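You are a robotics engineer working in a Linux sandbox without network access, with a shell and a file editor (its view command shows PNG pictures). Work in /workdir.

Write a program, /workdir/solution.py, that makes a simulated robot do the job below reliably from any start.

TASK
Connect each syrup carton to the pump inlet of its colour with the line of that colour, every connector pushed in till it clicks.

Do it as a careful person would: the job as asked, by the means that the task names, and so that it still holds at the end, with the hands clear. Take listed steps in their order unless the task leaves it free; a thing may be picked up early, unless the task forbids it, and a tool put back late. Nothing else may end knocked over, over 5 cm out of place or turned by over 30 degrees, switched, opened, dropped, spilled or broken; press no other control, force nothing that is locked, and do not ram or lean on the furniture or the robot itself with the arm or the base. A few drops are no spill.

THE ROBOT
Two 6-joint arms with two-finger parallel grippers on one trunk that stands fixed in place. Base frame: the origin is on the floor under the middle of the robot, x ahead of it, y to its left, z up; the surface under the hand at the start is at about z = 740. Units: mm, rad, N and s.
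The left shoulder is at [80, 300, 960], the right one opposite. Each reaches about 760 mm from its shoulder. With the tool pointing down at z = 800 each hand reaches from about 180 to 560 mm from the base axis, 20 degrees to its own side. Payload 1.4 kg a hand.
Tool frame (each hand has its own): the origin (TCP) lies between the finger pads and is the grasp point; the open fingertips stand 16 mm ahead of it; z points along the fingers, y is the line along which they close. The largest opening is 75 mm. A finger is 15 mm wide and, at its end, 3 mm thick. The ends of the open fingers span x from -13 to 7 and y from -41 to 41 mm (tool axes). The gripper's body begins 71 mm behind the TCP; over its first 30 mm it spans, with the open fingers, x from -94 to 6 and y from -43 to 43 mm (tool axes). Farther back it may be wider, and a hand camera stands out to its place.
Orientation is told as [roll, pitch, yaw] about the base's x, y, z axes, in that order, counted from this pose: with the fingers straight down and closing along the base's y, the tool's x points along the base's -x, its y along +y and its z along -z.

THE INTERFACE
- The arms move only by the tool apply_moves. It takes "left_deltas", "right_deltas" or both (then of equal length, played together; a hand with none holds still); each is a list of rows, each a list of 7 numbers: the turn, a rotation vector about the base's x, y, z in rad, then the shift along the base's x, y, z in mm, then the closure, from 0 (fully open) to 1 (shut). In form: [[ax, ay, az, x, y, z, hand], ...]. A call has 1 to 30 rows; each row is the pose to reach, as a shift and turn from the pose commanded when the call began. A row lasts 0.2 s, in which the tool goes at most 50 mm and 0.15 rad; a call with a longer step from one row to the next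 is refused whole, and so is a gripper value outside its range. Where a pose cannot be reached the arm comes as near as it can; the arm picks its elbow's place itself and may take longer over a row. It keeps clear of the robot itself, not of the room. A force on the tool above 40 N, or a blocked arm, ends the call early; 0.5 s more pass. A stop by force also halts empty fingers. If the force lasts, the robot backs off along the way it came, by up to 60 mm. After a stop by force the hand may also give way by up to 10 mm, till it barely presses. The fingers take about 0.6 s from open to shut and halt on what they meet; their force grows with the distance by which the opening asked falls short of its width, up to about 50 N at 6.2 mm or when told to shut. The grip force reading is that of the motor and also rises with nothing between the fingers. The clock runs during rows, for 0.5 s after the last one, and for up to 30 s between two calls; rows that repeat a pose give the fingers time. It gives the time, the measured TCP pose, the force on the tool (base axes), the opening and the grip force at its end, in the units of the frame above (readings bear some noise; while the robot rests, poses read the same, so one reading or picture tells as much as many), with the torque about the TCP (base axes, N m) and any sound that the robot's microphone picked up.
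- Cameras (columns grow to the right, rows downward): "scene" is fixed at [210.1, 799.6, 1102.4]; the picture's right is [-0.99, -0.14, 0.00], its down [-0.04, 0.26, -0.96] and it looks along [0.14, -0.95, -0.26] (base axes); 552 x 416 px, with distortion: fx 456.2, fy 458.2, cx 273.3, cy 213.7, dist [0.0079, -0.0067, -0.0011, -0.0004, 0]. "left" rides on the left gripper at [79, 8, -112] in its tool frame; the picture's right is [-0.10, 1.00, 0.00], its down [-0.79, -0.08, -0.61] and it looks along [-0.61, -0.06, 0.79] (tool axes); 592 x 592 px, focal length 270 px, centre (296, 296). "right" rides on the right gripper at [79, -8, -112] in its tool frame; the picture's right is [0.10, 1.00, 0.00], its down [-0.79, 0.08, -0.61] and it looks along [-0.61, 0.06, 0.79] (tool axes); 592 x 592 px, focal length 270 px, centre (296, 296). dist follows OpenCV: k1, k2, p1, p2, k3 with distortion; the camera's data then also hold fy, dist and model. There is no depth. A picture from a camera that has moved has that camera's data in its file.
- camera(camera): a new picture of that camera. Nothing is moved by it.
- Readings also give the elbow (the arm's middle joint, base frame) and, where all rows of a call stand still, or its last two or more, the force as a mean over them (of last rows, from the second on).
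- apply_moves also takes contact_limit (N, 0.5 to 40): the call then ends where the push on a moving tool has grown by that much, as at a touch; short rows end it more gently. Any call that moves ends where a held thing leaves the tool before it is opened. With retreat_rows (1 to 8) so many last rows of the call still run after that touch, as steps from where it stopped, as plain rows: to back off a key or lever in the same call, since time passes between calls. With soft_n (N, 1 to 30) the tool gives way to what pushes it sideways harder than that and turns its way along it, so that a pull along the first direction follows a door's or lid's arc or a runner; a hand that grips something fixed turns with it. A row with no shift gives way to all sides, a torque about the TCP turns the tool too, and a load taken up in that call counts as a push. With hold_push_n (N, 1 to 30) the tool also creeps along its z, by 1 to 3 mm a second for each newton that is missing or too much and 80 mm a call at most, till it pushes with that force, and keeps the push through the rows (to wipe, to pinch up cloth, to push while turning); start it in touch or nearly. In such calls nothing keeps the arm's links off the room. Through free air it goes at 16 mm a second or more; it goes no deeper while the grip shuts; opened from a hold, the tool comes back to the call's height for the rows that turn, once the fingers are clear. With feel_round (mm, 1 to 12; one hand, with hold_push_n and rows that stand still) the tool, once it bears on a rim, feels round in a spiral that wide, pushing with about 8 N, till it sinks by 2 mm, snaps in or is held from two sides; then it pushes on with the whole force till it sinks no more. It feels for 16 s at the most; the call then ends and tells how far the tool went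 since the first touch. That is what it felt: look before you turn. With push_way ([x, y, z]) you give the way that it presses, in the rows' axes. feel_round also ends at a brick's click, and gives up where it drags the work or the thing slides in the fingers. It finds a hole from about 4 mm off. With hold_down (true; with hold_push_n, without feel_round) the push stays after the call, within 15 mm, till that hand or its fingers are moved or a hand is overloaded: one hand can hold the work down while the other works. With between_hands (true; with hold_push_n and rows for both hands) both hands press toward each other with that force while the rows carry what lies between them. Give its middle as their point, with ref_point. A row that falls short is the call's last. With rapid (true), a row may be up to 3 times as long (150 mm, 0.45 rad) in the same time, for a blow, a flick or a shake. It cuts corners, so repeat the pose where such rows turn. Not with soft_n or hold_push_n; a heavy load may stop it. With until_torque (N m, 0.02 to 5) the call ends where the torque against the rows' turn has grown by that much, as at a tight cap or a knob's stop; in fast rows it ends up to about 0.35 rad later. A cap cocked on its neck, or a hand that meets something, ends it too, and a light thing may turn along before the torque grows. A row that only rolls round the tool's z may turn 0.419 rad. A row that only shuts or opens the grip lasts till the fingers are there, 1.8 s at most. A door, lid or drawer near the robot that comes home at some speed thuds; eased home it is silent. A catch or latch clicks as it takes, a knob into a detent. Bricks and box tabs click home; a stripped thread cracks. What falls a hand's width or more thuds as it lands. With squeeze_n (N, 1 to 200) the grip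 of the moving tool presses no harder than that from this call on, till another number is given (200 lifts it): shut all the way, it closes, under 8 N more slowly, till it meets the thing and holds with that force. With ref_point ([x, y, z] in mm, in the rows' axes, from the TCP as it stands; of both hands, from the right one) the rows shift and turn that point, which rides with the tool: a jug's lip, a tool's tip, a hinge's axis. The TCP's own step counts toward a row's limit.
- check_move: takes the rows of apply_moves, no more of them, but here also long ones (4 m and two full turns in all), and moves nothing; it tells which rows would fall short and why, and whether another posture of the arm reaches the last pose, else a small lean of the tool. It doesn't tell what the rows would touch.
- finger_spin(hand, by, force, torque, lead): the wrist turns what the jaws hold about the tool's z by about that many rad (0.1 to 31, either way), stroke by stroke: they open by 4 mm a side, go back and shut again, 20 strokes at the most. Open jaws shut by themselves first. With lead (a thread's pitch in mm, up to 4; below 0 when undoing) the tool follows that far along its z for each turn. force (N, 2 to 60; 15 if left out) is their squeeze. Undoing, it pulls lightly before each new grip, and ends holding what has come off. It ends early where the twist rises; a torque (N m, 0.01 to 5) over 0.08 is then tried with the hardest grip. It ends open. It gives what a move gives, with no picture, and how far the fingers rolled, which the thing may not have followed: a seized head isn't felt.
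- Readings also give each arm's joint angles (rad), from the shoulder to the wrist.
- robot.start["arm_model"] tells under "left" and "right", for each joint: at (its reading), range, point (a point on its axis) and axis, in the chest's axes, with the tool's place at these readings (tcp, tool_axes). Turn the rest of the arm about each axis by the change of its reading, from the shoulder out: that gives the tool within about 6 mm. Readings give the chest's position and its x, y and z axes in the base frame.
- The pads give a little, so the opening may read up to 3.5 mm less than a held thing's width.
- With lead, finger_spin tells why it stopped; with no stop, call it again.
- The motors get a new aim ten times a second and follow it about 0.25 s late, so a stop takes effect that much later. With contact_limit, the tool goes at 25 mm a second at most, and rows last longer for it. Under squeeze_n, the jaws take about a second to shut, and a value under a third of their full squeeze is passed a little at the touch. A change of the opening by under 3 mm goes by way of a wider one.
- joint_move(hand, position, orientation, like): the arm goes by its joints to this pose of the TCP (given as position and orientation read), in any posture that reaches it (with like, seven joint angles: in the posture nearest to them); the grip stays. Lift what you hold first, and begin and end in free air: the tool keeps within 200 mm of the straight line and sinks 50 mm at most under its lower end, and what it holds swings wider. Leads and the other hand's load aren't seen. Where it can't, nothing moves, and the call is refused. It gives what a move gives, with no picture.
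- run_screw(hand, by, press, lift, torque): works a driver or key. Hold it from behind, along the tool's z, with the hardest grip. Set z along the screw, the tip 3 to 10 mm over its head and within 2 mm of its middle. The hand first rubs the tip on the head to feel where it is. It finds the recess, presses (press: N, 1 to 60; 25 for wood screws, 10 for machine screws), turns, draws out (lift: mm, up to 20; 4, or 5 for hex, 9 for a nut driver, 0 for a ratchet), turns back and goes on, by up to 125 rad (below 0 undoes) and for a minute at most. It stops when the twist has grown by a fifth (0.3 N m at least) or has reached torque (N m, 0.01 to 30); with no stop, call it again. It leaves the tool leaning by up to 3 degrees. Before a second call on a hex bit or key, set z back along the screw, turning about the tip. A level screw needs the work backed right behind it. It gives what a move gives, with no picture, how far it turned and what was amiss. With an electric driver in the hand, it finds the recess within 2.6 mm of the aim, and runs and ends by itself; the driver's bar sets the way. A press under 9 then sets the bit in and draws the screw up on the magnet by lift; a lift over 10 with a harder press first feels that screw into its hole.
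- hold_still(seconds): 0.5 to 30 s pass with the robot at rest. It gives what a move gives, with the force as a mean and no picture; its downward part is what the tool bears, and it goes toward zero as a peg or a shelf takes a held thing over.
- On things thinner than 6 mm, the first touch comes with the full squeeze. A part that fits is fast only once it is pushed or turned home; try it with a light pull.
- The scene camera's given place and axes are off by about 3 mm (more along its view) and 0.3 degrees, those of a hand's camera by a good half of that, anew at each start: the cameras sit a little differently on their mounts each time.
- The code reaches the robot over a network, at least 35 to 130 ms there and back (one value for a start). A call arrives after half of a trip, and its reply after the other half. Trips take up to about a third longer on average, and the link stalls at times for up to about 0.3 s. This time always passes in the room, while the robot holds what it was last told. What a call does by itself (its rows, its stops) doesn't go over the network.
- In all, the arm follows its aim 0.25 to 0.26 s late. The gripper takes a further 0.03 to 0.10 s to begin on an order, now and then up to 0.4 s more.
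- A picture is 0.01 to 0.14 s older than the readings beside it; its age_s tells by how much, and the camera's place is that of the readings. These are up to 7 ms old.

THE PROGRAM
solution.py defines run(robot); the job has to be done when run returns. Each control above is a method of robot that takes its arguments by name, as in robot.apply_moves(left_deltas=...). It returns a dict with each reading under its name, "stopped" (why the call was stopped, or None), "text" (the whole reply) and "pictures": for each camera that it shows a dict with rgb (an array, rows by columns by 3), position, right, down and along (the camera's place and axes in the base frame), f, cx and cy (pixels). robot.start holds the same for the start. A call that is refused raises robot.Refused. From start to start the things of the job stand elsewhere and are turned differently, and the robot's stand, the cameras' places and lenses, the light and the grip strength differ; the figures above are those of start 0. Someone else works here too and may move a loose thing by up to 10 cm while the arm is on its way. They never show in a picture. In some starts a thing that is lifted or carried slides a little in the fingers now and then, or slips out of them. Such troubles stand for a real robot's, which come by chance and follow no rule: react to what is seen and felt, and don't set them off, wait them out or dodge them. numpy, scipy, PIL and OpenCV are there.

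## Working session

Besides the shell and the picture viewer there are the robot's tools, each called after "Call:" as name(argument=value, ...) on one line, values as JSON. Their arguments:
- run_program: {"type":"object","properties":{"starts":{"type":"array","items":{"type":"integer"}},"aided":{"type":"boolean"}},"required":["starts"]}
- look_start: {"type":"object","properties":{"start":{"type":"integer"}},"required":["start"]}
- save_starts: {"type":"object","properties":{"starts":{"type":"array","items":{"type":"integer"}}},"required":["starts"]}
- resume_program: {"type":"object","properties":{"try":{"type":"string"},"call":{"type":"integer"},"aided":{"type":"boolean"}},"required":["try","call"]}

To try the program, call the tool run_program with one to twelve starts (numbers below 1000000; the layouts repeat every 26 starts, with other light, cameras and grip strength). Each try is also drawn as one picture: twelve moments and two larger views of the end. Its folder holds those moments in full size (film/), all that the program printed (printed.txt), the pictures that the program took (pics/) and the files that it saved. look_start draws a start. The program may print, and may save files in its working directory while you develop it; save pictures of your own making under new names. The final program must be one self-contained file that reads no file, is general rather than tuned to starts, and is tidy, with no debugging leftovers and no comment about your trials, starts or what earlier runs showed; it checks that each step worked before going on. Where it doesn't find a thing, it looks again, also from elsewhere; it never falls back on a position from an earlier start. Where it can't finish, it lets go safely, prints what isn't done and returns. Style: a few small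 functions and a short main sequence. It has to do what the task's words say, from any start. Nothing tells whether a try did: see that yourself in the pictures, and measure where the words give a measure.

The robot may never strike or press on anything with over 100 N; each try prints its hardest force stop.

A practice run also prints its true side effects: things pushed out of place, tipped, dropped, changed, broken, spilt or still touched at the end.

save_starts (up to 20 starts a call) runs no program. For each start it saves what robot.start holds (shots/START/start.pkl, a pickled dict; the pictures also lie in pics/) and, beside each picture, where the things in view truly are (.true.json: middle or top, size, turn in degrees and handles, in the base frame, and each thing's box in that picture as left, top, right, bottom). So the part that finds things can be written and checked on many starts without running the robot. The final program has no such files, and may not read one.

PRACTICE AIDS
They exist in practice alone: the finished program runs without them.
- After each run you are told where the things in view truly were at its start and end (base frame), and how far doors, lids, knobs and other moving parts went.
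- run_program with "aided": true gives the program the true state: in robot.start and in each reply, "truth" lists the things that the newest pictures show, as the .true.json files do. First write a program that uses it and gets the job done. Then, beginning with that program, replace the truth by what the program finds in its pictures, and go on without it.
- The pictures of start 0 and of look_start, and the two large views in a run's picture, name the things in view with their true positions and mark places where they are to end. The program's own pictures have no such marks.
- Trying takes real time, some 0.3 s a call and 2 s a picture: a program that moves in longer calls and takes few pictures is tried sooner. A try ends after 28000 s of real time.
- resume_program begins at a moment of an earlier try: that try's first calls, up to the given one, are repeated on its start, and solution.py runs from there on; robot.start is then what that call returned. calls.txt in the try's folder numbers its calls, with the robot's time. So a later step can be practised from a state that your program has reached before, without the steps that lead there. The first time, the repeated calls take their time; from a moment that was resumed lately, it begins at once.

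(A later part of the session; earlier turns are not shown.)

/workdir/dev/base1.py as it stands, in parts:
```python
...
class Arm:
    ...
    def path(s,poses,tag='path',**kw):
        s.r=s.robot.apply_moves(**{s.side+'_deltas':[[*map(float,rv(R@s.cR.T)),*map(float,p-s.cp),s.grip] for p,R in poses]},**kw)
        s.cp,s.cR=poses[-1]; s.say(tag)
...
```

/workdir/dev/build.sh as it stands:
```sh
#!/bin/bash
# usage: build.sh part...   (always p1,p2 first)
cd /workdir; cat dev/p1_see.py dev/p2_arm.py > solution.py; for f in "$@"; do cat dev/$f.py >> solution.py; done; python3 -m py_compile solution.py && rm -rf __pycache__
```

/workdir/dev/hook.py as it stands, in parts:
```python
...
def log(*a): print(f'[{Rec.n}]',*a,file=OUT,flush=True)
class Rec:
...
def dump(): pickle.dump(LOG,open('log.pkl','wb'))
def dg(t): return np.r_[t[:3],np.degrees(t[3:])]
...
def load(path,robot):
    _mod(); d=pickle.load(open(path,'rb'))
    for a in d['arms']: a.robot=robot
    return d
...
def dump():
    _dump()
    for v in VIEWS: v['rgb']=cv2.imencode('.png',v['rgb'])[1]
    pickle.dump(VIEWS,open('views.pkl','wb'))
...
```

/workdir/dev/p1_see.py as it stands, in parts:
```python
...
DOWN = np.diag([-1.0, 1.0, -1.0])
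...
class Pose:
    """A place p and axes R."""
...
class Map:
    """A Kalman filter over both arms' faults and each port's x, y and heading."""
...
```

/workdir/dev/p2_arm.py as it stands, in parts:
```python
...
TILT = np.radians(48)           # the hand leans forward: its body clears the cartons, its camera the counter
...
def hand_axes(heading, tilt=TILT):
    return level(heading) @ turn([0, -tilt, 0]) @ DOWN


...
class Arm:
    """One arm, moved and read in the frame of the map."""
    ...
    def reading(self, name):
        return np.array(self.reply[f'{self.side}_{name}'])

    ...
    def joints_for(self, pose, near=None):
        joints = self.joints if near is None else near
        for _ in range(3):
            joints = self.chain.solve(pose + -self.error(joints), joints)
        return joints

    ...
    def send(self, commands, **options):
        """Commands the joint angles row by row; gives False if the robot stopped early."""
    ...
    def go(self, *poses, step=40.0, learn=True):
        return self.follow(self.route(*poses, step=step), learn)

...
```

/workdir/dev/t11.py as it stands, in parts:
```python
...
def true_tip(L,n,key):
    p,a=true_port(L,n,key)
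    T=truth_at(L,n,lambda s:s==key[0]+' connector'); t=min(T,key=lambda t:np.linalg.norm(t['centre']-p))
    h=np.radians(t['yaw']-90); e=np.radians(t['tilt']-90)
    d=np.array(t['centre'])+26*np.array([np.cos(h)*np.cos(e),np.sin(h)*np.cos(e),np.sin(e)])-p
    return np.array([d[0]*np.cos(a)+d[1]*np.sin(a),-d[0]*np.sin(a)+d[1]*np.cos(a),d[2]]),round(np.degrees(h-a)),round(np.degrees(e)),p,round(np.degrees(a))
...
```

```bash
cd /workdir && for s in 0 1 19; do echo == $s; grep -E "SETBACK|PLUGGED|fetch|aside|MISS|>>" runs/019_start$s/dev.txt | grep -v "None \['heard: snap'\]" | cut -c1-150; done
```

```text
== 0
[17] aside red [-102.5  222.5  747.8] -36 [([432.0, 268.0, 748.0], -36.0, 90), ([382.0, 200.0, 748.0], -36.0, 90)]
[41] aside red [-103.9  255.9  748.3] 3 [([384.0, 303.0, 748.0], -1.0, 90), ([381.0, 233.0, 748.0], 3.0, 90)]
[44] aside yellow [-116.5 -242.5  747.9] -6 [([357.0, -345.0, 748.0], -7.0, 90), ([367.0, -262.0, 748.0], -7.0, 90)]
[47] fetch ('orange', 'carton') right 0.84 True [-120.1   56.5  748.3] -4
[59] fetch ('green', 'carton') left 0.84 True [-63.  -65.6 748.1] -27
[88] PLUGGED ('green', 'carton') 142.5 [([468.0, 163.0, 790.0], 0.0, 89), ([386.0, 1.0, 748.0], -44.0, 90)]
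[108] PLUGGED ('orange', 'carton') 180.7 [([469.0, -203.0, 790.0], 0.0, 91), ([408.0, -81.0, 749.0], 25.0, 90)]
[110] fetch ('orange', 'pump') right 0.84 True [-75.7 -61.9 748.4] 26
[134] PLUGGED ('orange', 'pump') 222.5 [([469.0, -203.0, 790.0], 0.0, 90), ([468.0, -104.0, 790.0], 0.0, 89)]
[137] fetch ('green', 'pump') left 0.84 True [-98.1  21.6 748.1] -43
[162] PLUGGED ('green', 'pump') 269.2 [([468.0, 163.0, 790.0], 0.0, 89), ([468.0, 64.0, 790.0], 0.0, 90)]
[167] aside yellow [-116.5 -242.6  748.1] -6 [([357.0, -345.0, 748.0], -7.0, 90), ([367.0, -262.0, 748.0], -7.0, 90)]
[171] fetch ('yellow', 'pump') right 0.84 True [-116.4 -242.5  748. ] -7
[196] PLUGGED ('yellow', 'pump') 317.8 [([376.0, -202.0, 748.0], -45.0, 90), ([469.0, -48.0, 790.0], 0.0, 90)]
[202] fetch ('yellow', 'carton') right 0.84 True [-107.8 -182.4  748. ] -46
[222]   >> apply_moves stopped in row 7 (right hand): the arm was blocked; the commanded pose is now the measured one []
[229]   >> apply_moves stopped in row 7 (right hand): the arm was blocked; the commanded pose is now the measured one []
[236]   >> apply_moves stopped in row 7 (right hand): the arm was blocked; the commanded pose is now the measured one []
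[241]   >> apply_moves stopped in row 7 (right hand): the arm was blocked; the commanded pose is now the measured one []
[247]   >> apply_moves stopped in row 7 (right hand): the arm was blocked; the commanded pose is now the measured one []
[258] PLUGGED ('yellow', 'carton') 420.9 [([469.0, -314.0, 790.0], -2.0, 91), ([468.0, -49.0, 790.0], 2.0, 90)]
[261] aside red [-103.3  254.7  748. ] 1 [([384.0, 303.0, 748.0], -1.0, 90), ([381.0, 233.0, 748.0], 3.0, 90)]
[262] fetch ('red', 'pump') left 0.84 True [-103.   254.6  747.7] 2
[308] SETBACK the red line holds the hand back
[317] fetch ('red', 'pump') left 0.84 True [-102.3   25.8  748.2] -1
[357] PLUGGED ('red', 'pump') 578.2 [([399.0, 135.0, 748.0], 29.0, 90), ([468.0, 8.0, 790.0], 0.0, 90)]
[359] fetch ('red', 'carton') left 0.84 True [-85.3 155.4 748.2] 31
[382]   >> apply_moves stopped in row 7 (left hand): the arm was blocked; the commanded pose is now the measured one []
[390]   >> apply_moves stopped in row 7 (left hand): the arm was blocked; the commanded pose is now the measured one []
[395]   >> apply_moves stopped in row 7 (left hand): the arm was blocked; the commanded pose is now the measured one []
[400]   >> apply_moves stopped in row 7 (left hand): the arm was blocked; the commanded pose is now the measured one []
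[409]   >> apply_moves stopped in row 7 (left hand): the arm was blocked; the commanded pose is now the measured one []
[422] PLUGGED ('red', 'carton') 690.1 [([469.0, 277.0, 790.0], 1.0, 90), ([468.0, 9.0, 790.0], -2.0, 90)]
== 1
[19] aside red [-147.4  197.8  747.6] 38 [([333.0, 244.0, 748.0], 39.0, 90), ([386.0, 178.0, 748.0], 39.0, 90)]
[42] aside red [-121.3  246.8  747.8] -3 [([423.0, 310.0, 748.0], -1.0, 90), ([412.0, 227.0, 748.0], -2.0, 90)]
[45] aside yellow [-109.2 -216.2  747.9] -28 [([384.0, -310.0, 748.0], -28.0, 90), ([424.0, -236.0, 748.0], -28.0, 90)]
[48] fetch ('orange', 'carton') right 0.84 True [-50.4  65.2 748.4] 31
[61] fetch ('green', 'carton') left 0.84 True [-106.3    3.   748.1] -8
[113] MISS ('green', 'carton') [([484.0, 146.0, 790.0], 3.0, 90), ([426.0, -10.0, 748.0], -39.0, 90)]
[131] MISS ('green', 'carton') [([513.0, 161.0, 790.0], 2.0, 90), ([432.0, -3.0, 748.0], -43.0, 90)]
[132] SETBACK the green connector did not click into the carton
[141] fetch ('green', 'carton') left 0.84 True [-118.2  179.1  747.9] 1
[159]   >> apply_moves stopped in row 7 (left hand): the arm was blocked; the commanded pose is now the measured one []
[173] PLUGGED ('green', 'carton') 269.2 [([519.0, 158.0, 790.0], -1.0, 91), ([437.0, 29.0, 748.0], -36.0, 90)]
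[188]   >> apply_moves stopped in row 7 (right hand): the arm was blocked; the commanded pose is now the measured one []
[195]   >> apply_moves stopped in row 7 (right hand): the arm was blocked; the commanded pose is now the measured one []
[201] PLUGGED ('orange', 'carton') 318.6 [([519.0, -203.0, 789.0], 0.0, 92), ([457.0, -69.0, 749.0], 28.0, 90)]
[203] fetch ('orange', 'pump') right 0.84 True [-75.4 -50.3 748.2] 29
[227] PLUGGED ('orange', 'pump') 357.2 [([519.0, -203.0, 789.0], 0.0, 92), ([518.0, -104.0, 790.0], 0.0, 91)]
[230] fetch ('green', 'pump') left 0.84 True [-96.2  49.2 748.1] -34
[256] PLUGGED ('green', 'pump') 401.5 [([519.0, 158.0, 790.0], -1.0, 91), ([518.0, 64.0, 790.0], 0.0, 90)]
[259] aside yellow [-108.2 -215.8  747.8] -27 [([384.0, -310.0, 748.0], -28.0, 90), ([424.0, -236.0, 748.0], -28.0, 90)]
[260] fetch ('yellow', 'pump') right 0.84 True [-109.3 -215.9  748. ] -28
[293] PLUGGED ('yellow', 'pump') 456.5 [([413.0, -209.0, 748.0], -51.0, 90), ([518.0, -48.0, 790.0], 0.0, 90)]
[295] fetch ('yellow', 'carton') right 0.84 True [-119.6 -187.9  748.3] -51
[323] SETBACK the yellow line is caught
[332] fetch ('yellow', 'carton') right 0.84 True [ -80.  -191.6  748.2] -28
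[362]   >> apply_moves stopped in row 7 (right hand): the arm was blocked; the commanded pose is now the measured one []
[392]   >> apply_moves stopped in row 7 (right hand): the arm was blocked; the commanded pose is now the measured one []
[393] MISS ('yellow', 'carton') [([503.0, -315.0, 792.0], 0.0, 92), ([518.0, -49.0, 790.0], 3.0, 90)]
[409]   >> apply_moves stopped in row 7 (right hand): the arm was blocked; the commanded pose is now the measured one []
[417]   >> apply_moves stopped in row 8 (right hand): the arm was blocked; the commanded pose is now the measured one []
[418]   >> apply_moves stopped in row 8 (right hand): the arm was blocked; the commanded pose is now the measured one ['heard: snap']
[421] PLUGGED ('yellow', 'carton') 652.1 [([520.0, -314.0, 790.0], -1.0, 90), ([518.0, -49.0, 790.0], 3.0, 90)]
[424] aside red [-120.5  246.2  747.8] -3 [([423.0, 310.0, 748.0], -1.0, 90), ([412.0, 227.0, 748.0], -2.0, 90)]
[425] fetch ('red', 'pump') left 0.84 True [-121.   246.2  747.8] -2
[476] PLUGGED ('red', 'pump') 737.7 [([432.0, 166.0, 748.0], 44.0, 90), ([518.0, 8.0, 790.0], 0.0, 90)]
[482] fetch ('red', 'carton') left 0.84 True [-101.7  185.3  748.4] 45
[513] SETBACK the red line is caught
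[520] fetch ('red', 'carton') left 0.84 True [-58.9 151.7 748.4] 8
[546]   >> apply_moves stopped in row 8 (left hand): the arm was blocked; the commanded pose is now the measured one []
[547] MISS ('red', 'carton') [([506.0, 287.0, 794.0], 3.0, 89), ([518.0, 9.0, 790.0], -2.0, 90)]
[574] PLUGGED ('red', 'carton') 875.5 [([519.0, 291.0, 790.0], 1.0, 90), ([518.0, 9.0, 790.0], -2.0, 90)]
== 19
[17] aside red [-112.5  180.4  747.9] -14 [([390.0, 142.0, 748.0], -13.0, 90), ([371.0, 60.0, 748.0], -13.0, 90)]
[35]   >> apply_moves None ["left hand out of reach, approached as far as the arm can: row 2 (row 2: the arm would meet the robot's body; short by 12.
[36]   >> apply_moves stopped in row 4 (left hand): the force on the tool passed its limit at 47 N (the readings are from after the stop); the command
[39] aside red [-138.   245.4  748.2] -4 [([357.0, 200.0, 748.0], -3.0, 90), ([343.0, 125.0, 748.0], -3.0, 90)]
[44] aside yellow [-103.9 -200.9  748.1] 11 [([394.0, -404.0, 748.0], 11.0, 90), ([378.0, -321.0, 748.0], 11.0, 90)]
[77] aside yellow [-132.1 -319.   747.3] 10 [([349.0, -438.0, 748.0], 10.0, 90), ([260.0, -304.0, 748.0], 41.0, 90)]
[79] fetch ('orange', 'carton') right 0.84 True [-124.2   18.   748.4] -4
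[85]   >> apply_moves stopped in row 1 (right hand): the force on the tool passed its limit at 40 N (the readings are from after the stop); the comman
[87] SETBACK the orange connector was not gripped
[89] fetch ('orange', 'carton') right 0.84 True [-96.8  54.5 748.3] 19
[102] fetch ('green', 'carton') left 0.84 True [-54.8 -14.6 748.2] -19
[134] PLUGGED ('green', 'carton') 195.3 [([469.0, 63.0, 790.0], 2.0, 91), ([381.0, -132.0, 748.0], -57.0, 90)]
[157] PLUGGED ('orange', 'carton') 235.6 [([469.0, -290.0, 790.0], 2.0, 90), ([358.0, -161.0, 749.0], 48.0, 90)]
[159] fetch ('orange', 'pump') right 0.84 True [-124.2  -41.9  748.1] 47
[191] PLUGGED ('orange', 'pump') 288.9 [([469.0, -290.0, 790.0], 2.0, 90), ([468.0, -204.0, 790.0], -1.0, 90)]
[193] fetch ('green', 'pump') right 0.84 True [-102.   -11.2  747.4] -56
[219] PLUGGED ('green', 'pump') 331.3 [([469.0, 63.0, 790.0], 2.0, 91), ([468.0, -36.0, 790.0], 0.0, 91)]
[229] aside yellow [-135.1 -315.8  747.9] 12 [([348.0, -436.0, 748.0], 12.0, 90), ([309.0, -321.0, 748.0], 33.0, 90)]
[233] fetch ('yellow', 'pump') right 0.84 True [-174.1 -201.9  747.6] 32
[234]   >> apply_moves None ["right hand out of reach, approached as far as the arm can: row 8 (row 8: the arm would meet the robot's body; short by 1
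[236]   >> apply_moves None ["right hand out of reach, approached as far as the arm can: row 2 (row 2: the arm would meet the robot's body; short by 3
[240]   >> apply_moves None ["right hand out of reach, approached as far as the arm can: row 12 (row 12: the arm would meet the robot's body; short by
[244] SETBACK the yellow connector was not gripped
[248] fetch ('yellow', 'pump') right 0.84 True [-174.4 -201.7  748.2] 33
[259] SETBACK the yellow connector was not gripped
[265] fetch ('yellow', 'pump') right 0.84 True [-174.7 -202.   748.3] 33
[276] SETBACK the yellow connector was not gripped
[280] fetch ('yellow', 'pump') right 0.84 True [-174.8 -201.7  748.3] 33
[291] SETBACK the yellow connector was not gripped
[293] fetch ('yellow', 'carton') right 0.84 True [-134.7 -316.5  748.1] 12
[304] SETBACK the yellow connector was not gripped
[308] fetch ('yellow', 'carton') right 0.84 True [-135.1 -316.7  748.1] 12
[319] SETBACK the yellow connector was not gripped
[323] fetch ('yellow', 'carton') right 0.84 True [-135.3 -316.5  748.2] 12
[334] SETBACK the yellow connector was not gripped
[338] fetch ('yellow', 'carton') right 0.84 True [-135.1 -316.7  748.2] 12
[349] SETBACK the yellow connector was not gripped
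[350]   >> apply_moves None ['right hand out of reach, approached as far as the arm can: row 8 (row 8: joint 4 at its end (1 is at the shoulder); shor
[352] aside red [-140.5  245.   747.7] -5 [([357.0, 200.0, 748.0], -3.0, 90), ([343.0, 125.0, 748.0], -3.0, 90)]
[353]   >> apply_moves None ['right hand out of reach, approached as far as the arm can: row 1 (row 1: joint 4 at its end (1 is at the shoulder); shor
[354] fetch ('red', 'pump') right 0.84 True [-140.6  245.1  747.7] -3
[356]   >> apply_moves None ['right hand out of reach, approached as far as the arm can: row 1 (row 1: joint 4 at its end (1 is at the shoulder); shor
[357] SETBACK the red connector is not where it was seen
[358]   >> apply_moves None ['right hand out of reach, approached as far as the arm can: row 1 (row 1: joint 4 at its end (1 is at the shoulder); shor
[360] fetch ('red', 'pump') right 0.84 True [-140.5  245.   747.7] -4
[362]   >> apply_moves None ['right hand out of reach, approached as far as the arm can: row 1 (row 1: joint 4 at its end (1 is at the shoulder); shor
[363] SETBACK the red connector is not where it was seen
[364]   >> apply_moves None ['right hand out of reach, approached as far as the arm can: row 1 (row 1: joint 4 at its end (1 is at the shoulder); shor
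[367]   >> apply_moves None ['right hand out of reach, approached as far as the arm can: row 1 (row 1: joint 4 at its end (1 is at the shoulder); shor
[369] fetch ('red', 'pump') right 0.84 True [-140.   244.5  747.9] -4
[371]   >> apply_moves None ['right hand out of reach, approached as far as the arm can: row 1 (row 1: joint 4 at its end (1 is at the shoulder); shor
[372] SETBACK the red connector is not where it was seen
[373]   >> apply_moves None ['right hand out of reach, approached as far as the arm can: row 1 (row 1: joint 4 at its end (1 is at the shoulder); shor
[376]   >> apply_moves None ['right hand out of reach, approached as far as the arm can: row 1 (row 1: joint 4 at its end (1 is at the shoulder); shor
[378] fetch ('red', 'pump') right 0.84 True [-140.7  244.8  748. ] -3
[380]   >> apply_moves None ['right hand out of reach, approached as far as the arm can: row 1 (row 1: joint 4 at its end (1 is at the shoulder); shor
[381] SETBACK the red connector is not where it was seen
[382]   >> apply_moves None ['right hand out of reach, approached as far as the arm can: row 1 (row 1: joint 4 at its end (1 is at the shoulder); shor
[384] fetch ('red', 'carton') left 0.84 True [-125.9  320.9  747.8] -3
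[385]   >> apply_moves None ['right hand out of reach, approached as far as the arm can: row 1 (row 1: joint 4 at its end (1 is at the shoulder); shor
[419] MISS ('red', 'carton') [([459.0, 213.0, 790.0], 4.0, 90), ([412.0, 65.0, 748.0], -27.0, 90)]
[430]   >> apply_moves stopped in row 7 (left hand): the arm was blocked; the commanded pose is now the measured one []
[438]   >> apply_moves stopped in row 7 (left hand): the arm was blocked; the commanded pose is now the measured one []
[445]   >> apply_moves stopped in row 7 (left hand): the arm was blocked; the commanded pose is now the measured one []
[451]   >> apply_moves stopped in row 7 (left hand): the arm was blocked; the commanded pose is now the measured one []
[455]   >> apply_moves stopped in row 7 (left hand): the arm was blocked; the commanded pose is now the measured one []
[462]   >> apply_moves stopped in row 7 (left hand): the arm was blocked; the commanded pose is now the measured one []
[466]   >> apply_moves stopped in row 7 (left hand): the arm was blocked; the commanded pose is now the measured one []
[467] MISS ('red', 'carton') [([448.0, 218.0, 797.0], -7.0, 92), ([404.0, 105.0, 748.0], -26.0, 90)]
[468] SETBACK the red connector did not click into the carton
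[474]   >> apply_moves None ['right hand out of reach, approached as far as the arm can: row 1 (row 1: joint 4 at its end (1 is at the shoulder); shor
[477]   >> apply_moves None ['right hand out of reach, approached as far as the arm can: row 1 (row 1: joint 4 at its end (1 is at the shoulder); shor
[479] fetch ('red', 'carton') left 0.84 True [-109.3  349.8  747.9] 1
[480]   >> apply_moves None ['right hand out of reach, approached as far as the arm can: row 1 (row 1: joint 4 at its end (1 is at the shoulder); shor
[497]   >> apply_moves stopped in row 7 (left hand): the arm was blocked; the commanded pose is now the measured one []
[502] MISS ('red', 'carton') [([467.0, 199.0, 790.0], -7.0, 91), ([402.0, 108.0, 748.0], -25.0, 90)]
[505]   >> apply_moves stopped in row 3 (left hand): the force on the tool passed its limit at 40 N (the readings are from after the stop); the comman
[505] SETBACK the red line is caught
[511]   >> apply_moves None ['right hand out of reach, approached as far as the arm can: row 1 (row 1: joint 4 at its end (1 is at the shoulder); shor
[514]   >> apply_moves None ['right hand out of reach, approached as far as the arm can: row 1 (row 1: joint 4 at its end (1 is at the shoulder); shor
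[517]   >> apply_moves None ['right hand out of reach, approached as far as the arm can: row 1 (row 1: joint 4 at its end (1 is at the shoulder); shor
[520]   >> apply_moves None ['right hand out of reach, approached as far as the arm can: row 1 (row 1: joint 4 at its end (1 is at the shoulder); shor
[524]   >> apply_moves None ['right hand out of reach, approached as far as the arm can: row 1 (row 1: joint 4 at its end (1 is at the shoulder); shor
[526]   >> apply_moves None ['right hand out of reach, approached as far as the arm can: row 1 (row 1: joint 4 at its end (1 is at the shoulder); shor
[528] fetch ('red', 'carton') left 0.84 True [-121.2  253.9  747.8] 0
[529]   >> apply_moves None ['right hand out of reach, approached as far as the arm can: row 1 (row 1: joint 4 at its end (1 is at the shoulder); shor
[539] SETBACK the red line is caught
[545]   >> apply_moves None ['right hand out of reach, approached as far as the arm can: row 1 (row 1: joint 4 at its end (1 is at the shoulder); shor
[548]   >> apply_moves None ['right hand out of reach, approached as far as the arm can: row 1 (row 1: joint 4 at its end (1 is at the shoulder); shor
[551]   >> apply_moves None ['right hand out of reach, approached as far as the arm can: row 1 (row 1: joint 4 at its end (1 is at the shoulder); shor
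[555]   >> apply_moves None ['right hand out of reach, approached as far as the arm can: row 1 (row 1: joint 4 at its end (1 is at the shoulder); shor
[557]   >> apply_moves None ['right hand out of reach, approached as far as the arm can: row 1 (row 1: joint 4 at its end (1 is at the shoulder); shor
[559] fetch ('red', 'carton') left 0.84 True [-116.2  256.3  748.1] -1
[560]   >> apply_moves None ['right hand out of reach, approached as far as the arm can: row 1 (row 1: joint 4 at its end (1 is at the shoulder); shor
[571] SETBACK the red line is caught
[578]   >> apply_moves None ['right hand out of reach, approached as far as the arm can: row 1 (row 1: joint 4 at its end (1 is at the shoulder); shor
```

```bash
cd /workdir && cat > dev/t17.py <<'E'
import sys; sys.path.insert(0,'dev')
from t11 import *
d='runs/'+sys.argv[1]; key=(sys.argv[2],sys.argv[3]); L=pickle.load(open(d+'/log.pkl','rb')); lines=open(d+'/dev.txt').read().split('\n')
for n in range(int(sys.argv[4]),int(sys.argv[5])+1):
    if L[n][1]!='apply_moves': print(n,L[n][1]); continue
    s=[k for k in L[n][2] if 'deltas' in k][0][:-7]; r=L[n][3]
    tip,h,e,p,a=true_tip(L,n,key)
    x=[l for l in lines if l.startswith(f'[{n}]') and '>>' not in l]
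    w=x[-1].split()[1:3] if x else ''
    print(n,w,'tip',tip,'h',h,'e',e,'port',p[:2].round(),a,'F',r[s+'_contact_force'],'op',r[s+'_opening'],'tilt',np.degrees(r[s+'_orientation']).round(1),'B' if r['stopped'] else '')
E
python3 dev/t17.py 019_start1 green carton 120 133; python3 dev/t17.py 019_start19 red carton 493 506; python3 dev/t17.py 019_start0 orange carton 98 106
```

```text
120 camera
121 ['settle', '['] tip [-5.1 -0.5  1.5] h 0 e 1 port [516. 148.] 2 F [-7.2, 2.8, 2.3] op 15.1 tilt [ -4.  -52.6   7.1] 
122 ['settle', '[-0.2'] tip [-5.1 -1.5  0.5] h 0 e 1 port [516. 148.] 2 F [-7.1, 2.7, 2.0] op 15.1 tilt [ -3.2 -52.9   6.5] 
123 ['at', 'face'] tip [2.  0.3 0. ] h 0 e 0 port [516. 148.] 2 F [-8.6, 3.0, 2.4] op 15.1 tilt [ -2.7 -52.4   6. ] 
124 ['at', 'face'] tip [3.  0.2 0. ] h 0 e 0 port [516. 148.] 2 F [-11.0, 3.6, 4.8] op 15.1 tilt [ -2.7 -52.4   6.1] 
125 ['push', '12'] tip [6.  0.1 0. ] h 0 e 0 port [516. 148.] 2 F [-8.9, -0.2, -2.5] op 15.1 tilt [ -3.5 -53.3   7.1] 
126 ['push', '19'] tip [ 5.9 -0.4  0.5] h 6 e 1 port [527. 159.] -2 F [0.5, 1.0, -7.3] op 15.1 tilt [ -4.1 -53.5   8.9] 
127 ['push', '19'] tip [6.8 0.4 0. ] h 8 e 0 port [529. 166.] -4 F [-7.6, 3.2, -4.7] op 15.1 tilt [ -4.  -53.2   9. ] 
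128 ['push', '22'] tip [ 5.8 -0.1  0. ] h 7 e 0 port [530. 166.] -4 F [-12.3, 0.2, -0.1] op 15.1 tilt [ -3.7 -53.1   7.9] 
129 ['push', '25'] tip [ 6.9 -0.4  0. ] h 5 e 0 port [530. 164.] -3 F [-9.2, 0.3, -2.5] op 15.1 tilt [ -5.  -52.9   8.3] 
130 ['push', '28'] tip [ 8.  -0.3  0. ] h 4 e 0 port [531. 161.] -2 F [-10.3, 1.4, -4.0] op 15.1 tilt [ -5.6 -53.    8.5] 
131 ['MISS', "('green',"] tip [7.9 0.7 0. ] h 4 e 0 port [531. 161.] -2 F [-0.5, 1.3, -2.2] op 15.1 tilt [ -5.6 -52.5   7.8] 
132 ['SETBACK', 'the'] tip [-2.9 -3.6  5.9] h 4 e 2 port [528. 161.] -2 F [7.7, -2.0, -4.5] op 15.1 tilt [ -5.1 -54.4   8.3] 
133  tip [-88.9  -4.5 -24. ] h 2 e 0 port [528. 161.] -2 F [1.6, 0.0, 2.6] op 15.1 tilt [ -3.1 -52.1   4.6] 
493 camera
494 ['settle', '['] tip [-7.7 -0.2  1. ] h 1 e 0 port [480. 213.] -7 F [-6.5, -0.4, 1.3] op 15.4 tilt [  3.9 -50.8 -10.4] 
495 ['at', 'face'] tip [-0.6 -0.3  0. ] h 1 e 0 port [480. 213.] -7 F [-6.2, 0.1, 2.1] op 15.4 tilt [  3.9 -50.7 -10.5] 
496 ['at', 'face'] tip [ 0.4 -0.7 -1. ] h 0 e 0 port [480. 213.] -7 F [-8.3, 0.8, 4.1] op 15.4 tilt [  4.1 -50.6 -10.9] 
497 ['push', '12'] tip [ 5.3  0.4 -0.5] h 1 e 1 port [480. 213.] -7 F [1.2, -0.6, -1.4] op 15.4 tilt [  4.4 -51.8 -10.8] B
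498 ['push', '19'] tip [6.4 0.2 0.5] h -1 e 1 port [480. 210.] -6 F [-9.2, 1.2, -3.2] op 15.4 tilt [  4.1 -52.2 -10.8] 
499 ['push', '22'] tip [8.5 0.5 0.5] h -2 e 1 port [480. 207.] -5 F [-12.3, 2.9, -2.7] op 15.4 tilt [  3.3 -51.9 -10.8] 
500 ['push', '25'] tip [ 9.7 -0.7  0.5] h -7 e 1 port [482. 198.] -1 F [-12.7, 1.3, -3.0] op 15.4 tilt [  2.1 -51.9 -10.1] 
501 ['push', '28'] tip [ 9.8 -0.2  0.5] h -7 e 1 port [483. 196.] 0 F [-13.4, 2.1, -1.6] op 15.4 tilt [  2.5 -51.9  -9.8] 
502 ['MISS', "('red',"] tip [ 9.8 -0.2  0.5] h -7 e 1 port [483. 196.] 0 F [-1.8, 1.9, -3.2] op 15.4 tilt [  2.6 -51.4 -10.1] 
503  tip [ 8.8 -0.9  0.5] h -3 e 1 port [470. 202.] -3 F [12.2, -0.1, -10.9] op 15.4 tilt [  3.9 -52.  -10. ] 
504 ['carry', '[-29.8'] tip [6.3 0.3 2.8] h -2 e -7 port [401. 209.] -5 F [10.3, -0.8, -16.6] op 15.4 tilt [  5.3 -43.5 -11.7] 
505 ['SETBACK', 'the'] tip [8.3 0.5 0.8] h -2 e -7 port [404. 208.] -5 F [4.5, -1.7, -8.2] op 15.4 tilt [  5.1 -43.7 -11.5] B
506  tip [ 6.5 -0.4  0.5] h 4 e 10 port [392. 212.] -4 F [-6.5, 1.4, 12.9] op 15.4 tilt [  3.  -53.8  -2.8] 
98 camera
99 ['settle', '[-1.4'] tip [-8.   2.   2.5] h 0 e 1 port [ 482. -203.] 0 F [-5.9, -0.9, 1.7] op 15.6 tilt [ -6.  -51.6   5.3] 
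100 ['at', 'face'] tip [ 0.  1. -2.] h 0 e 0 port [ 482. -203.] 0 F [-8.0, -1.1, 3.1] op 15.6 tilt [ -5.9 -51.2   5.2] 
101 ['push', '12'] tip [ 2.  -0.5  0.5] h -1 e 1 port [ 482. -203.] 0 F [-10.6, 0.2, -4.2] op 15.6 tilt [ -6.5 -52.4   5. ] 
102 ['push', '19'] tip [ 6.  -0.5  0.5] h -1 e 1 port [ 482. -204.] 0 F [-6.7, -1.6, -6.6] op 15.6 tilt [ -4.6 -52.2   3.9] 
103 ['push', '22'] tip [7.  0.  0.5] h 0 e 1 port [ 483. -203.] 0 F [-7.8, -0.8, -4.4] op 15.6 tilt [ -4.5 -52.2   3.8] 
104 ['push', '25'] tip [9.  0.  0.5] h 0 e 1 port [ 483. -203.] 0 F [-9.4, -0.2, -2.0] op 15.6 tilt [ -4.4 -52.3   3.8] 
105 ['push', '28'] tip [12.  -0.5  0.5] h -1 e 1 port [ 483. -203.] 0 F [-14.2, -0.5, 1.1] op 15.6 tilt [ -4.5 -52.4   3.8] 
106 ['push', '0'] tip [12.   0.   0.5] h 0 e 1 port [ 483. -203.] 0 F [-5.1, 1.0, 0.7] op 15.6 tilt [ -4.3 -51.9   3.9] 
```

```bash
cd /workdir && awk -F'[][]' '($2>=30&&$2<=37)||($2>=79&&$2<=88)||($2>=233&&$2<=245)||($2>=293&&$2<=305)' runs/019_start19/dev.txt | grep -v found | cut -c1-260; python3 - <<'E'
import pickle,numpy as np
L=pickle.load(open('/workdir/runs/019_start19/log.pkl','rb'))
for n in list(range(296,305))+list(range(347,354)):
    r=L[n][3]; print(n,L[n][1],r.get('right_position'),r.get('right_joint angles'),r.get('right_contact_force'),r.get('right_opening'))
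print(L[350][3]['text'][:700]); print(L[0][3]['arm_model']['right']['range'])
E
```

```text
[35]   >> apply_moves None ["left hand out of reach, approached as far as the arm can: row 2 (row 2: the arm would meet the robot's body; short by 12.0 mm and 0.0 rad)"]
[36]   >> apply_moves stopped in row 4 (left hand): the force on the tool passed its limit at 47 N (the readings are from after the stop); the commanded pose is now the measured one ["left hand out of reach, approached as far as the arm can: row 4 (row 4: the 
[79] fetch ('orange', 'carton') right 0.84 True [-124.2   18.   748.4] -4
[81]   prefit [ 1.   0.1 -0.5] 0 0.76
[82]    settle [ 1.3  0.1 -0.4  0.1 -0.3 -0.1]
[85]   >> apply_moves stopped in row 1 (right hand): the force on the tool passed its limit at 40 N (the readings are from after the stop); the commanded pose is now the measured one []
[85]   shut [ 4.7  1.8  4.7  0.4 -2.  -0.4] t=116 p=[ 341.5 -100.8  761.8] F=[-0.2  0.1  1.3] op=4.4
[87] SETBACK the orange connector was not gripped
[233] fetch ('yellow', 'pump') right 0.84 True [-174.1 -201.9  747.6] 32
[234]   >> apply_moves None ["right hand out of reach, approached as far as the arm can: row 8 (row 8: the arm would meet the robot's body; short by 19.0 mm and 0.035 rad)"]
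[235]   prefit [ 1.3  0.8 -0.2] 0 1.0
[236]   >> apply_moves None ["right hand out of reach, approached as far as the arm can: row 2 (row 2: the arm would meet the robot's body; short by 33.0 mm and 0.07 rad)"]
[236]    settle [-11.5  11.9  75.8   4.8   3.   -0.8]
[237]    settle [-17.2  16.8  72.6   5.2   4.5  -0.7]
[238]    settle [-17.7  14.5  71.9   5.1   4.8  -1.5]
[239]    settle [-18.   14.6  71.1   5.2   4.9  -1.4]
[240]   >> apply_moves None ["right hand out of reach, approached as far as the arm can: row 12 (row 12: the arm would meet the robot's body; short by 8.0 mm and 0.017 rad)"]
[242]   shut [-25.6  19.2  94.4   6.9   7.   -2. ] t=360 p=[ 263.1 -311.3  851.5] F=[0.4 1.7 3.7] op=0.0
[244] SETBACK the yellow connector was not gripped
[293] fetch ('yellow', 'carton') right 0.84 True [-134.7 -316.5  748.1] 12
[295]   prefit [ 1.2 -0.1 -1.1] 0 0.96
[296]    settle [-19.   22.   85.5   7.6   4.6  -2.4]
[297]    settle [-17.8  22.   85.9   7.3   4.4  -2.2]
[298]    settle [-18.3  20.9  85.9   7.3   4.4  -2.4]
[299]    settle [-18.6  20.2  86.3   7.6   4.2  -2.6]
[302]   shut [-20.9  25.7  86.2   6.7   5.1  -1.7] t=459 p=[ 304.8 -414.9  843.3] F=[-0.9 -2.2  3. ] op=0.0
[304] SETBACK the yellow connector was not gripped
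296 apply_moves [314.5, -419.1, 868.9] [-0.731, -0.122, 0.0, 2.525, 0.255, 0.906, -0.653] [2.9, 0.5, 2.6] 36.1
297 apply_moves [316.1, -419.5, 869.4] [-0.726, -0.122, 0.0, 2.524, 0.251, 0.909, -0.654] [2.0, -0.3, 2.3] 36.1
298 apply_moves [315.7, -420.6, 869.5] [-0.731, -0.122, 0.0, 2.524, 0.251, 0.908, -0.654] [0.7, 0.9, 2.2] 36.1
299 apply_moves [315.3, -421.2, 870.0] [-0.737, -0.122, 0.0, 2.524, 0.251, 0.902, -0.654] [1.1, 1.2, 1.8] 36.1
300 apply_moves [314.1, -414.2, 846.7] [-0.716, -0.065, 0.0, 2.583, 0.143, 0.911, -0.66] [-1.5, -2.0, 2.5] 36.1
301 apply_moves [313.6, -415.5, 845.7] [-0.716, -0.065, 0.0, 2.585, 0.138, 0.922, -0.661] [-0.9, -0.7, 3.3] 36.1
302 apply_moves [313.0, -415.1, 845.0] [-0.716, -0.065, 0.0, 2.587, 0.138, 0.922, -0.661] [-0.9, -2.2, 3.0] 0.0
303 apply_moves [313.0, -414.8, 844.7] [-0.714, -0.065, 0.0, 2.587, 0.138, 0.925, -0.66] [-1.7, -1.3, 2.3] 36.1
304 apply_moves [319.1, -427.1, 905.0] [-0.731, -0.195, 0.0, 2.424, 0.403, 0.925, -0.656] [0.7, 2.2, 3.8] 36.1
347 apply_moves [308.1, -419.9, 844.5] [-0.738, -0.072, 0.0, 2.595, 0.138, 0.925, -0.661] [-0.7, 1.2, 2.2] 0.0
348 apply_moves [307.9, -420.0, 844.2] [-0.74, -0.072, 0.0, 2.595, 0.138, 0.925, -0.661] [-0.3, 1.8, 2.6] 36.1
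349 apply_moves [318.4, -422.5, 902.6] [-0.721, -0.194, 0.0, 2.428, 0.41, 0.925, -0.658] [-2.0, 0.0, 1.6] 36.1
350 apply_moves [313.0, -397.0, 1079.3] [-0.422, 0.024, 0.0, 1.382, 1.511, 1.396, -0.316] [-5.0, 0.4, -5.6] 36.1
351 apply_moves [312.7, -397.1, 1079.4] [-0.421, 0.024, 0.0, 1.382, 1.513, 1.405, -0.312] [-5.5, 0.9, -5.9] 36.1
352 camera None None None None
353 apply_moves [312.2, -396.8, 1080.6] [-0.419, 0.024, 0.0, 1.377, 1.518, 1.405, -0.312] [-6.3, 0.3, -5.7] 36.1
t: 535.8
left_position: [306.3, 406.9, 997.8]
left_orientation: [0.059, -0.338, -0.066]
left_contact_force: [-1.2, -0.2, -0.2]
left_ft_torque: [0.03, 0.01, 0.05]
left_opening: 36.3
left_finger_force: 0.1
left_joint angles: [-0.398, -0.166, 0.0, 1.902, 1.075, 1.475, -0.438]
left_elbow: [38.0, 290.9, 1220.0]
right_position: [313.0, -397.0, 1079.3]
right_orientation: [0.096, -0.265, -0.099]
right_contact_force: [-5.0, 0.4, -5.6]
right_ft_torque: [0.02, -0.12, 0.08]
right_opening: 36.1
right_finger_force: 0.1
right_joint angles: [-0.422, 0.024, 0.0, 1.382, 1.511, 1.396, -0.316]
right_elbow: [84.1, -311.0, 1224.0]
right hand out of reach, approached as far as the arm can: row 8 (row 8: joint 4 at
[[-2.58309, 3.01942], [-1.53589, 2.05949], [0.0, 0.0], [0.03491, 3.05433], [-1.53589, 1.53589], [0.03491, 3.10669], [-2.05949, 2.05949]]
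```

```bash
cd /workdir && ls runs/019_start19 runs/019_start19/film; cat dev/lay.py; python3 - <<'E'
import json,glob,numpy as np
for s in range(26):
    T={}
    for f in glob.glob(f'shots/{s}/pics/*.true.json'):
        d=json.load(open(f)); d=d if isinstance(d,list) else d.get('things',d)
        for t in d:
            if 'carton' in t['name']: T[t['name']]=t
    xs=[t['centre'][0] for t in T.values()]; face=482 if np.mean(xs)<565 else 532
    print(s,face,[(int(t['centre'][0]-70-face),int(t['yaw']+90)) for t in sorted(T.values(),key=lambda t:t['centre'][1])])
E
```

```text
runs/019_start19:
calls.txt
dev.txt
film
film.png
log.pkl
pics
printed.txt
s1.pkl
s2.pkl
solution.py
views.pkl

runs/019_start19/film:
00_0s.png
01_35s.png
02_70s.png
03_106s.png
04_149s.png
05_209s.png
06_289s.png
07_404s.png
08_558s.png
09_653s.png
10_763s.png
11_855s.png
import json,glob,numpy as np,cv2
from PIL import Image
C={'red':(220,0,0),'green':(0,160,0),'orange':(255,130,0),'yellow':(200,200,0)}
tiles=[]
for s in range(26):
    im=np.full((200,500,3),255,np.uint8); T=[]
    for f in glob.glob(f'/workdir/shots/{s}/pics/*.true.json'):
        d=json.load(open(f)); T+=d if isinstance(d,list) else d.get('things',d)
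    P=lambda p:(int(250-p[1]/2),int((570-p[0])/2))
    for t in T:
        c=C.get(t['name'].split()[0],(0,0,0))
        if 'connector' in t['name']:
            a=np.radians(t['yaw']-90); u=np.array([np.cos(a),np.sin(a)]); p=np.array(t['centre'][:2])
            cv2.line(im,P(p-15*u),P(p+15*u),c,7); cv2.line(im,P(p-27*u),P(p+26*u),c,3)
        elif 'line' in t['name']:
            k=np.array(t['corners'])[:,:2]; cv2.polylines(im,[np.array([P(p) for p in k])],True,c,1)
        elif 'carton' in t['name'] or 'pump' in t['name']:
            x,y=t['centre'][:2]; w=50 if 'carton' in t['name'] else 117
            cv2.line(im,P((x-70,y-w)),P((x-70,y+w)),(90,90,90),2)
    cv2.putText(im,str(s),(3,14),0,.5,(0,0,0)); im[-1]=0; im[:,-1]=0; tiles.append(im)
tiles+= [tiles[0]*0]*2
Image.fromarray(np.vstack([np.hstack(tiles[i:i+4]) for i in range(0,28,4)])).save('v/lay.png')
0 482 [(0, 0), (0, 0), (-1, -1)]
1 532 [(0, 0), (-16, 2), (-6, 3)]
2 482 [(0, 0), (0, 0), (0, 0)]
3 532 [(0, 0), (-18, 3), (-9, 1), (-14, 0)]
4 532 []
5 532 [(0, 0), (0, 0), (0, 0), (0, 0)]
6 532 []
7 532 [(0, 0), (0, 0), (0, 0), (0, 0)]
8 532 [(0, 0)]
9 482 [(0, 0), (-14, 4), (-13, 4)]
10 532 [(-18, 0)]
11 532 [(-2, -3), (0, 0), (0, 0)]
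12 532 [(0, 0), (0, 0), (0, 0)]
13 532 [(-9, -5)]
14 482 [(0, 0), (-7, -4)]
15 532 [(0, 0), (0, 0), (-8, -1), (-11, -2)]
16 532 [(0, 0), (0, 0), (-19, -3), (0, 0)]
17 532 [(-6, -2), (-10, -1), (0, 0)]
18 532 [(0, 0), (0, 0), (0, 0)]
19 482 [(-14, -1), (-21, 3), (-25, 5)]
20 532 [(-8, -6), (-30, -1), (0, 0)]
21 532 [(-29, -3), (0, 0), (0, 0)]
22 532 []
23 532 [(0, 0), (0, 0), (-24, 0)]
24 482 [(-13, 0), (0, 0), (0, 0)]
25 532 [(0, 0), (0, 0), (0, 0)]
numpy/_core/fromnumeric.py:3860: RuntimeWarning: Mean of empty slice.
  return _methods._mean(a, axis=axis, dtype=dtype,
numpy/_core/_methods.py:144: RuntimeWarning: invalid value encountered in scalar divide
  ret = ret.dtype.type(ret / rcount)
```

```bash
cd /workdir && python3 - <<'E'
import pickle,numpy as np
L=pickle.load(open('/workdir/runs/019_start19/log.pkl','rb'))
for n in range(79,90):
    r=L[n][3]; print(n,L[n][1],r.get('right_position'),r.get('right_contact_force'),r.get('right_opening'),[(t['centre'],t['yaw']-90,t['tilt']) for t in r.get('truth') or [] if t['name']=='orange connector'])
print()
for n in range(29,38):
    r=L[n][3]; print(n,L[n][1],r.get('left_position'),r.get('left_orientation'),r.get('left_contact_force'),[(t['centre'],t['yaw']-90,t['tilt']) for t in r.get('truth') or [] if t['name']=='red connector'])
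print()
for n in range(58,74):
    r=L[n][3]; print(n,L[n][1],r.get('right_position'),r.get('right_contact_force'),[(t['centre'],t['yaw']-90,t['tilt']) for t in r.get('truth') or [] if t['name']=='yellow connector'])
E
grep -n "check_move" -r dev/*.py | head -5
```

```text
79 camera None None None [([359.0, -102.0, 748.0], -4.0, 90), ([366.0, -18.0, 748.0], -5.0, 90)]
80 apply_moves [340.4, -100.3, 810.1] [2.3, 0.4, 2.3] 36.3 [([359.0, -102.0, 748.0], -4.0, 90), ([366.0, -18.0, 748.0], -5.0, 90)]
81 camera None None None [([359.0, -102.0, 748.0], -4.0, 90), ([366.0, -18.0, 748.0], -5.0, 90)]
82 apply_moves [344.7, -97.6, 780.1] [1.7, -0.6, 4.9] 36.3 [([359.0, -102.0, 748.0], -4.0, 90), ([366.0, -18.0, 748.0], -5.0, 90)]
83 apply_moves [342.9, -98.1, 756.6] [1.5, 0.2, 4.1] 36.3 [([360.0, -101.0, 748.0], -4.0, 90), ([366.0, -18.0, 748.0], -5.0, 90)]
84 apply_moves [342.4, -98.8, 755.3] [0.5, 1.3, 3.5] 36.3 [([360.0, -101.0, 748.0], -4.0, 90), ([366.0, -18.0, 748.0], -5.0, 90)]
85 apply_moves [347.9, -96.2, 761.3] [-0.2, 0.1, 1.3] 4.4 [([388.0, -82.0, 748.0], 14.0, 90), ([371.0, -15.0, 748.0], 5.0, 90)]
86 apply_moves [348.6, -96.7, 761.6] [-1.3, -1.0, -1.2] 36.3 [([386.0, -65.0, 748.0], 19.0, 90), ([371.0, -15.0, 748.0], 5.0, 90)]
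87 apply_moves [356.0, -90.4, 831.9] [-0.6, -1.6, -3.4] 36.3 [([386.0, -65.0, 748.0], 19.0, 90), ([371.0, -15.0, 748.0], 5.0, 90)]
88 apply_moves [361.3, -54.4, 907.8] [-6.2, -4.6, -1.8] 36.3 [([386.0, -65.0, 748.0], 19.0, 90), ([371.0, -15.0, 748.0], 5.0, 90)]
89 camera None None None [([386.0, -65.0, 748.0], 19.0, 90), ([371.0, -15.0, 748.0], 5.0, 90)]

29 apply_moves [428.6, 170.8, 1135.5] [0.009, -0.867, -0.039] [-5.4, 0.9, -5.3] [([444.0, 173.0, 1120.0], -1.0, 89), ([360.0, 116.0, 815.0], -126.0, 18)]
30 apply_moves [340.3, 226.5, 867.1] [0.024, -0.873, -0.044] [-1.5, -3.6, 4.0] [([358.0, 230.0, 851.0], 0.0, 90), ([344.0, 121.0, 750.0], -25.0, 84)]
31 apply_moves [337.3, 196.6, 778.5] [0.023, -0.859, -0.031] [2.3, 0.9, 3.0] [([356.0, 203.0, 764.0], 0.0, 89), ([343.0, 125.0, 748.0], -3.0, 90)]
32 apply_moves [340.6, 195.4, 764.6] [0.004, -0.88, -0.022] [0.6, -2.2, 4.6] [([359.0, 200.0, 750.0], 0.0, 90), ([343.0, 125.0, 748.0], -3.0, 90)]
33 apply_moves [338.4, 195.7, 762.3] [0.009, -0.871, -0.033] [-0.4, -2.6, 5.4] [([358.0, 200.0, 748.0], 0.0, 90), ([343.0, 125.0, 748.0], -3.0, 90)]
34 apply_moves [338.6, 195.4, 762.8] [0.01, -0.872, -0.033] [0.2, -0.9, -0.8] [([357.0, 200.0, 748.0], -3.0, 90), ([343.0, 125.0, 748.0], -3.0, 90)]
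35 apply_moves [330.7, 196.1, 786.7] [0.0, -0.885, -0.022] [4.0, 0.6, -4.2] [([357.0, 200.0, 748.0], -3.0, 90), ([343.0, 125.0, 748.0], -3.0, 90)]
36 apply_moves [321.3, 202.1, 762.5] [0.01, -0.928, -0.021] [-3.4, 1.5, -2.1] [([357.0, 200.0, 748.0], -3.0, 90), ([343.0, 125.0, 748.0], -3.0, 90)]
37 camera None None None [([357.0, 200.0, 748.0], -3.0, 90), ([343.0, 125.0, 748.0], -3.0, 90)]

58 apply_moves [340.6, -474.5, 863.0] [2.2, -0.5, 3.7] [([353.0, -472.0, 852.0], -1.0, 89), ([311.0, -313.0, 750.0], 45.0, 82)]
59 apply_moves [338.5, -444.0, 773.0] [0.0, -1.7, 3.0] [([351.0, -442.0, 763.0], 0.0, 89), ([260.0, -305.0, 748.0], 41.0, 90)]
60 apply_moves [343.2, -447.0, 757.6] [-1.8, -3.0, 5.4] [([355.0, -446.0, 748.0], -1.0, 90), ([260.0, -305.0, 748.0], 41.0, 90)]
61 apply_moves [343.1, -447.4, 757.5] [-1.9, -2.7, 3.1] [([355.0, -446.0, 748.0], -1.0, 90), ([260.0, -304.0, 748.0], 41.0, 90)]
62 apply_moves [343.1, -448.0, 757.9] [-0.9, 0.2, 0.1] [([349.0, -438.0, 748.0], 10.0, 90), ([260.0, -304.0, 748.0], 41.0, 90)]
63 apply_moves [349.2, -452.7, 866.6] [-1.9, -1.0, -3.9] [([349.0, -438.0, 748.0], 10.0, 90), ([260.0, -304.0, 748.0], 41.0, 90)]
64 apply_moves [355.0, -397.9, 894.2] [-5.3, 0.5, -2.0] [([349.0, -438.0, 748.0], 10.0, 90), ([260.0, -304.0, 748.0], 41.0, 90)]
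65 camera None None [([349.0, -438.0, 748.0], 10.0, 90), ([260.0, -304.0, 748.0], 41.0, 90)]
66 apply_moves [325.1, -413.0, 893.2] [5.1, -1.1, 0.8] [([349.0, -438.0, 748.0], 10.0, 90), ([260.0, -304.0, 748.0], 41.0, 90)]
67 camera None None [([349.0, -438.0, 748.0], 10.0, 90), ([260.0, -304.0, 748.0], 41.0, 90)]
68 apply_moves [324.8, -482.5, 892.3] [-3.4, 4.3, -2.0] [([349.0, -438.0, 748.0], 10.0, 90), ([260.0, -304.0, 748.0], 41.0, 90)]
69 camera None None [([349.0, -438.0, 748.0], 10.0, 90), ([260.0, -304.0, 748.0], 41.0, 90)]
70 apply_moves [355.7, -478.8, 891.3] [-6.2, 2.6, -0.6] [([349.0, -438.0, 748.0], 10.0, 90), ([260.0, -304.0, 748.0], 41.0, 90)]
71 camera None None [([349.0, -438.0, 748.0], 10.0, 90), ([260.0, -304.0, 748.0], 41.0, 90)]
72 apply_moves [355.0, -308.0, 892.0] [6.6, -1.5, 1.2] [([349.0, -438.0, 748.0], 10.0, 90), ([260.0, -304.0, 748.0], 41.0, 90)]
73 camera None None [([349.0, -438.0, 748.0], 10.0, 90), ([260.0, -304.0, 748.0], 41.0, 90)]
dev/hook.py:19:            if name!='camera' and name!='check_move' and (extra or r['stopped']): log('  >>',name,r['stopped'],extra)
```

View /workdir/runs/019_start19/film/03_106s.png

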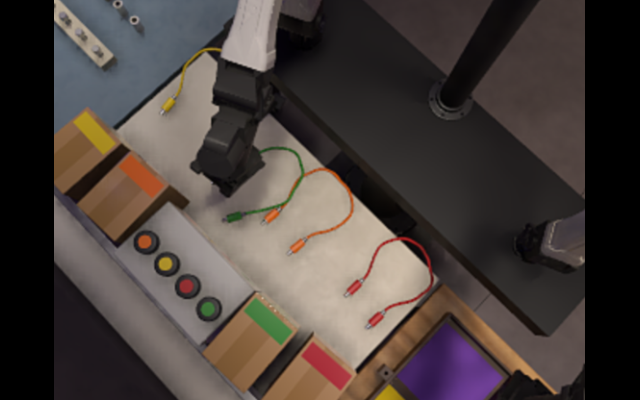

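```bash
cd /workdir
cat > dev/exp11.py <<'E'


def run(robot):
    robot = Rec(robot)
    world = Map()
    arms = [Arm(robot, side, world) for side in ('left', 'right')]
    res = []
    first = True
    for arm in arms[:1]:
        for z in (757, 800, 850):
            for tilt in (TILT, 0.5, 0.25):
                for y in (450, 300, 150, 0, -120):
                    for h in (-0.8, 0, 0.8):
                        if z != 757 and (tilt != TILT or h != 0):
                            continue
                        lo, hi, why = 200, 420, ''
                        for _ in range(5):
                            x = (lo + hi) / 2
                            mid = Pose([380, y, 900], hand_axes(h, tilt))
                            goal = Pose([x, y, z], hand_axes(h, tilt))
                            rows = [[*map(float, np.roll(p - arm.aim, 3)), 0.5] for p in (mid, goal)]
                            r = robot.check_move(**{arm.side + '_deltas': rows})
                            if first:
                                log({k: v for k, v in r.items() if k != 'truth'}); first = False
                            bad = 'row 2' in r['text']
                            res.append((z, tilt, y, h, x, r['text']))
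                            if bad:
                                lo, why = x, r['text']
                            else:
                                hi = x
                        log(z, round(tilt, 2), y, h, hi, why[:200].replace('\n', ' '))
    pickle.dump(res, open('probe.pkl', 'wb'))
    arm = arms[0]
    arm.go(Pose([380, 250, 900], hand_axes(0)), Pose([280, 250, 800], hand_axes(0)))
    log('after', arm.reply['text'][-400:], arm.aim.p, arm.reading('position'))
    arm.send([arm.joints_for(Pose([380, 250, 900], hand_axes(0)))])
    log('back', arm.aim.p, arm.reading('position'))
    goal = Pose([380, 250, 900], hand_axes(0))
    r = robot.joint_move(hand='left', position=goal.p.tolist(), orientation=Rotation.from_matrix(goal.R @ DOWN).as_euler('xyz').tolist(), like=arm.reading('joint angles').tolist())
    log(r['text'][-300:], r['t'], r['left_position'], r['left_orientation'])
    arm.reply, arm.aim = r, goal
    for k in range(3):
        arm.go(Pose([400, 200, 850], hand_axes(0)), goal)
        log(dg(arm.pose - goal), arm.lag * 1000)
E
dev/build.sh hook exp11 tail
```

```text
(no output)
```

Call:
run_program(starts=[0])

```text
start 0: the program ran to its end; ended at 49 s after 281 calls; force stops 0; side effects: none; picture: runs/020_start0/film.png
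truly, at the start (base frame, mm): red syrup line middle [322.0, 296.0, 744.0]; red connector middle [432.0, 268.0, 748.0], turned 54.0 degrees; red connector middle [382.0, 200.0, 748.0], turned 54.0 degrees; green syrup line middle [308.0, -74.0, 744.0]; green connector middle [421.0, -86.0, 748.0], turned 62.0 degrees; green connector middle [382.0, -161.0, 748.0], turned 62.0 degrees; orange syrup line middle [262.0, 85.0, 744.0]; orange connector middle [365.0, 36.0, 748.0], turned 86.0 degrees; orange connector middle [370.0, 120.0, 748.0], turned 86.0 degrees; yellow syrup line middle [257.0, -291.0, 744.0]; yellow connector middle [357.0, -345.0, 748.0], turned 83.0 degrees; yellow connector middle [367.0, -262.0, 748.0], turned 83.0 degrees; cranberry syrup carton middle [551.0, 278.0, 820.0], turned -91.0 degrees; orange syrup carton middle [552.0, -203.0, 820.0], turned -90.0 degrees; napkin caddy middle [417.0, 482.0, 758.0], turned -90.0 degrees; lime syrup carton middle [552.0, 163.0, 820.0], turned -90.0 degrees
truly, at the end (base frame, mm): red syrup line middle [322.0, 296.0, 744.0]; red connector middle [432.0, 268.0, 748.0], turned 54.0 degrees; red connector middle [382.0, 200.0, 748.0], turned 54.0 degrees; green syrup line middle [308.0, -74.0, 744.0]; green connector middle [421.0, -86.0, 748.0], turned 62.0 degrees; green connector middle [382.0, -161.0, 748.0], turned 62.0 degrees; orange syrup line middle [262.0, 85.0, 744.0]; orange connector middle [365.0, 36.0, 748.0], turned 86.0 degrees; orange connector middle [370.0, 120.0, 748.0], turned 86.0 degrees; yellow syrup line middle [257.0, -291.0, 744.0]; yellow connector middle [357.0, -345.0, 748.0], turned 83.0 degrees; yellow connector middle [367.0, -262.0, 748.0], turned 83.0 degrees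; cranberry syrup carton middle [551.0, 278.0, 820.0], turned -91.0 degrees; lime syrup carton middle [552.0, 163.0, 820.0], turned -90.0 degrees; napkin caddy middle [417.0, 482.0, 758.0], turned -90.0 degrees; orange syrup carton middle [552.0, -203.0, 820.0], turned -90.0 degrees
```

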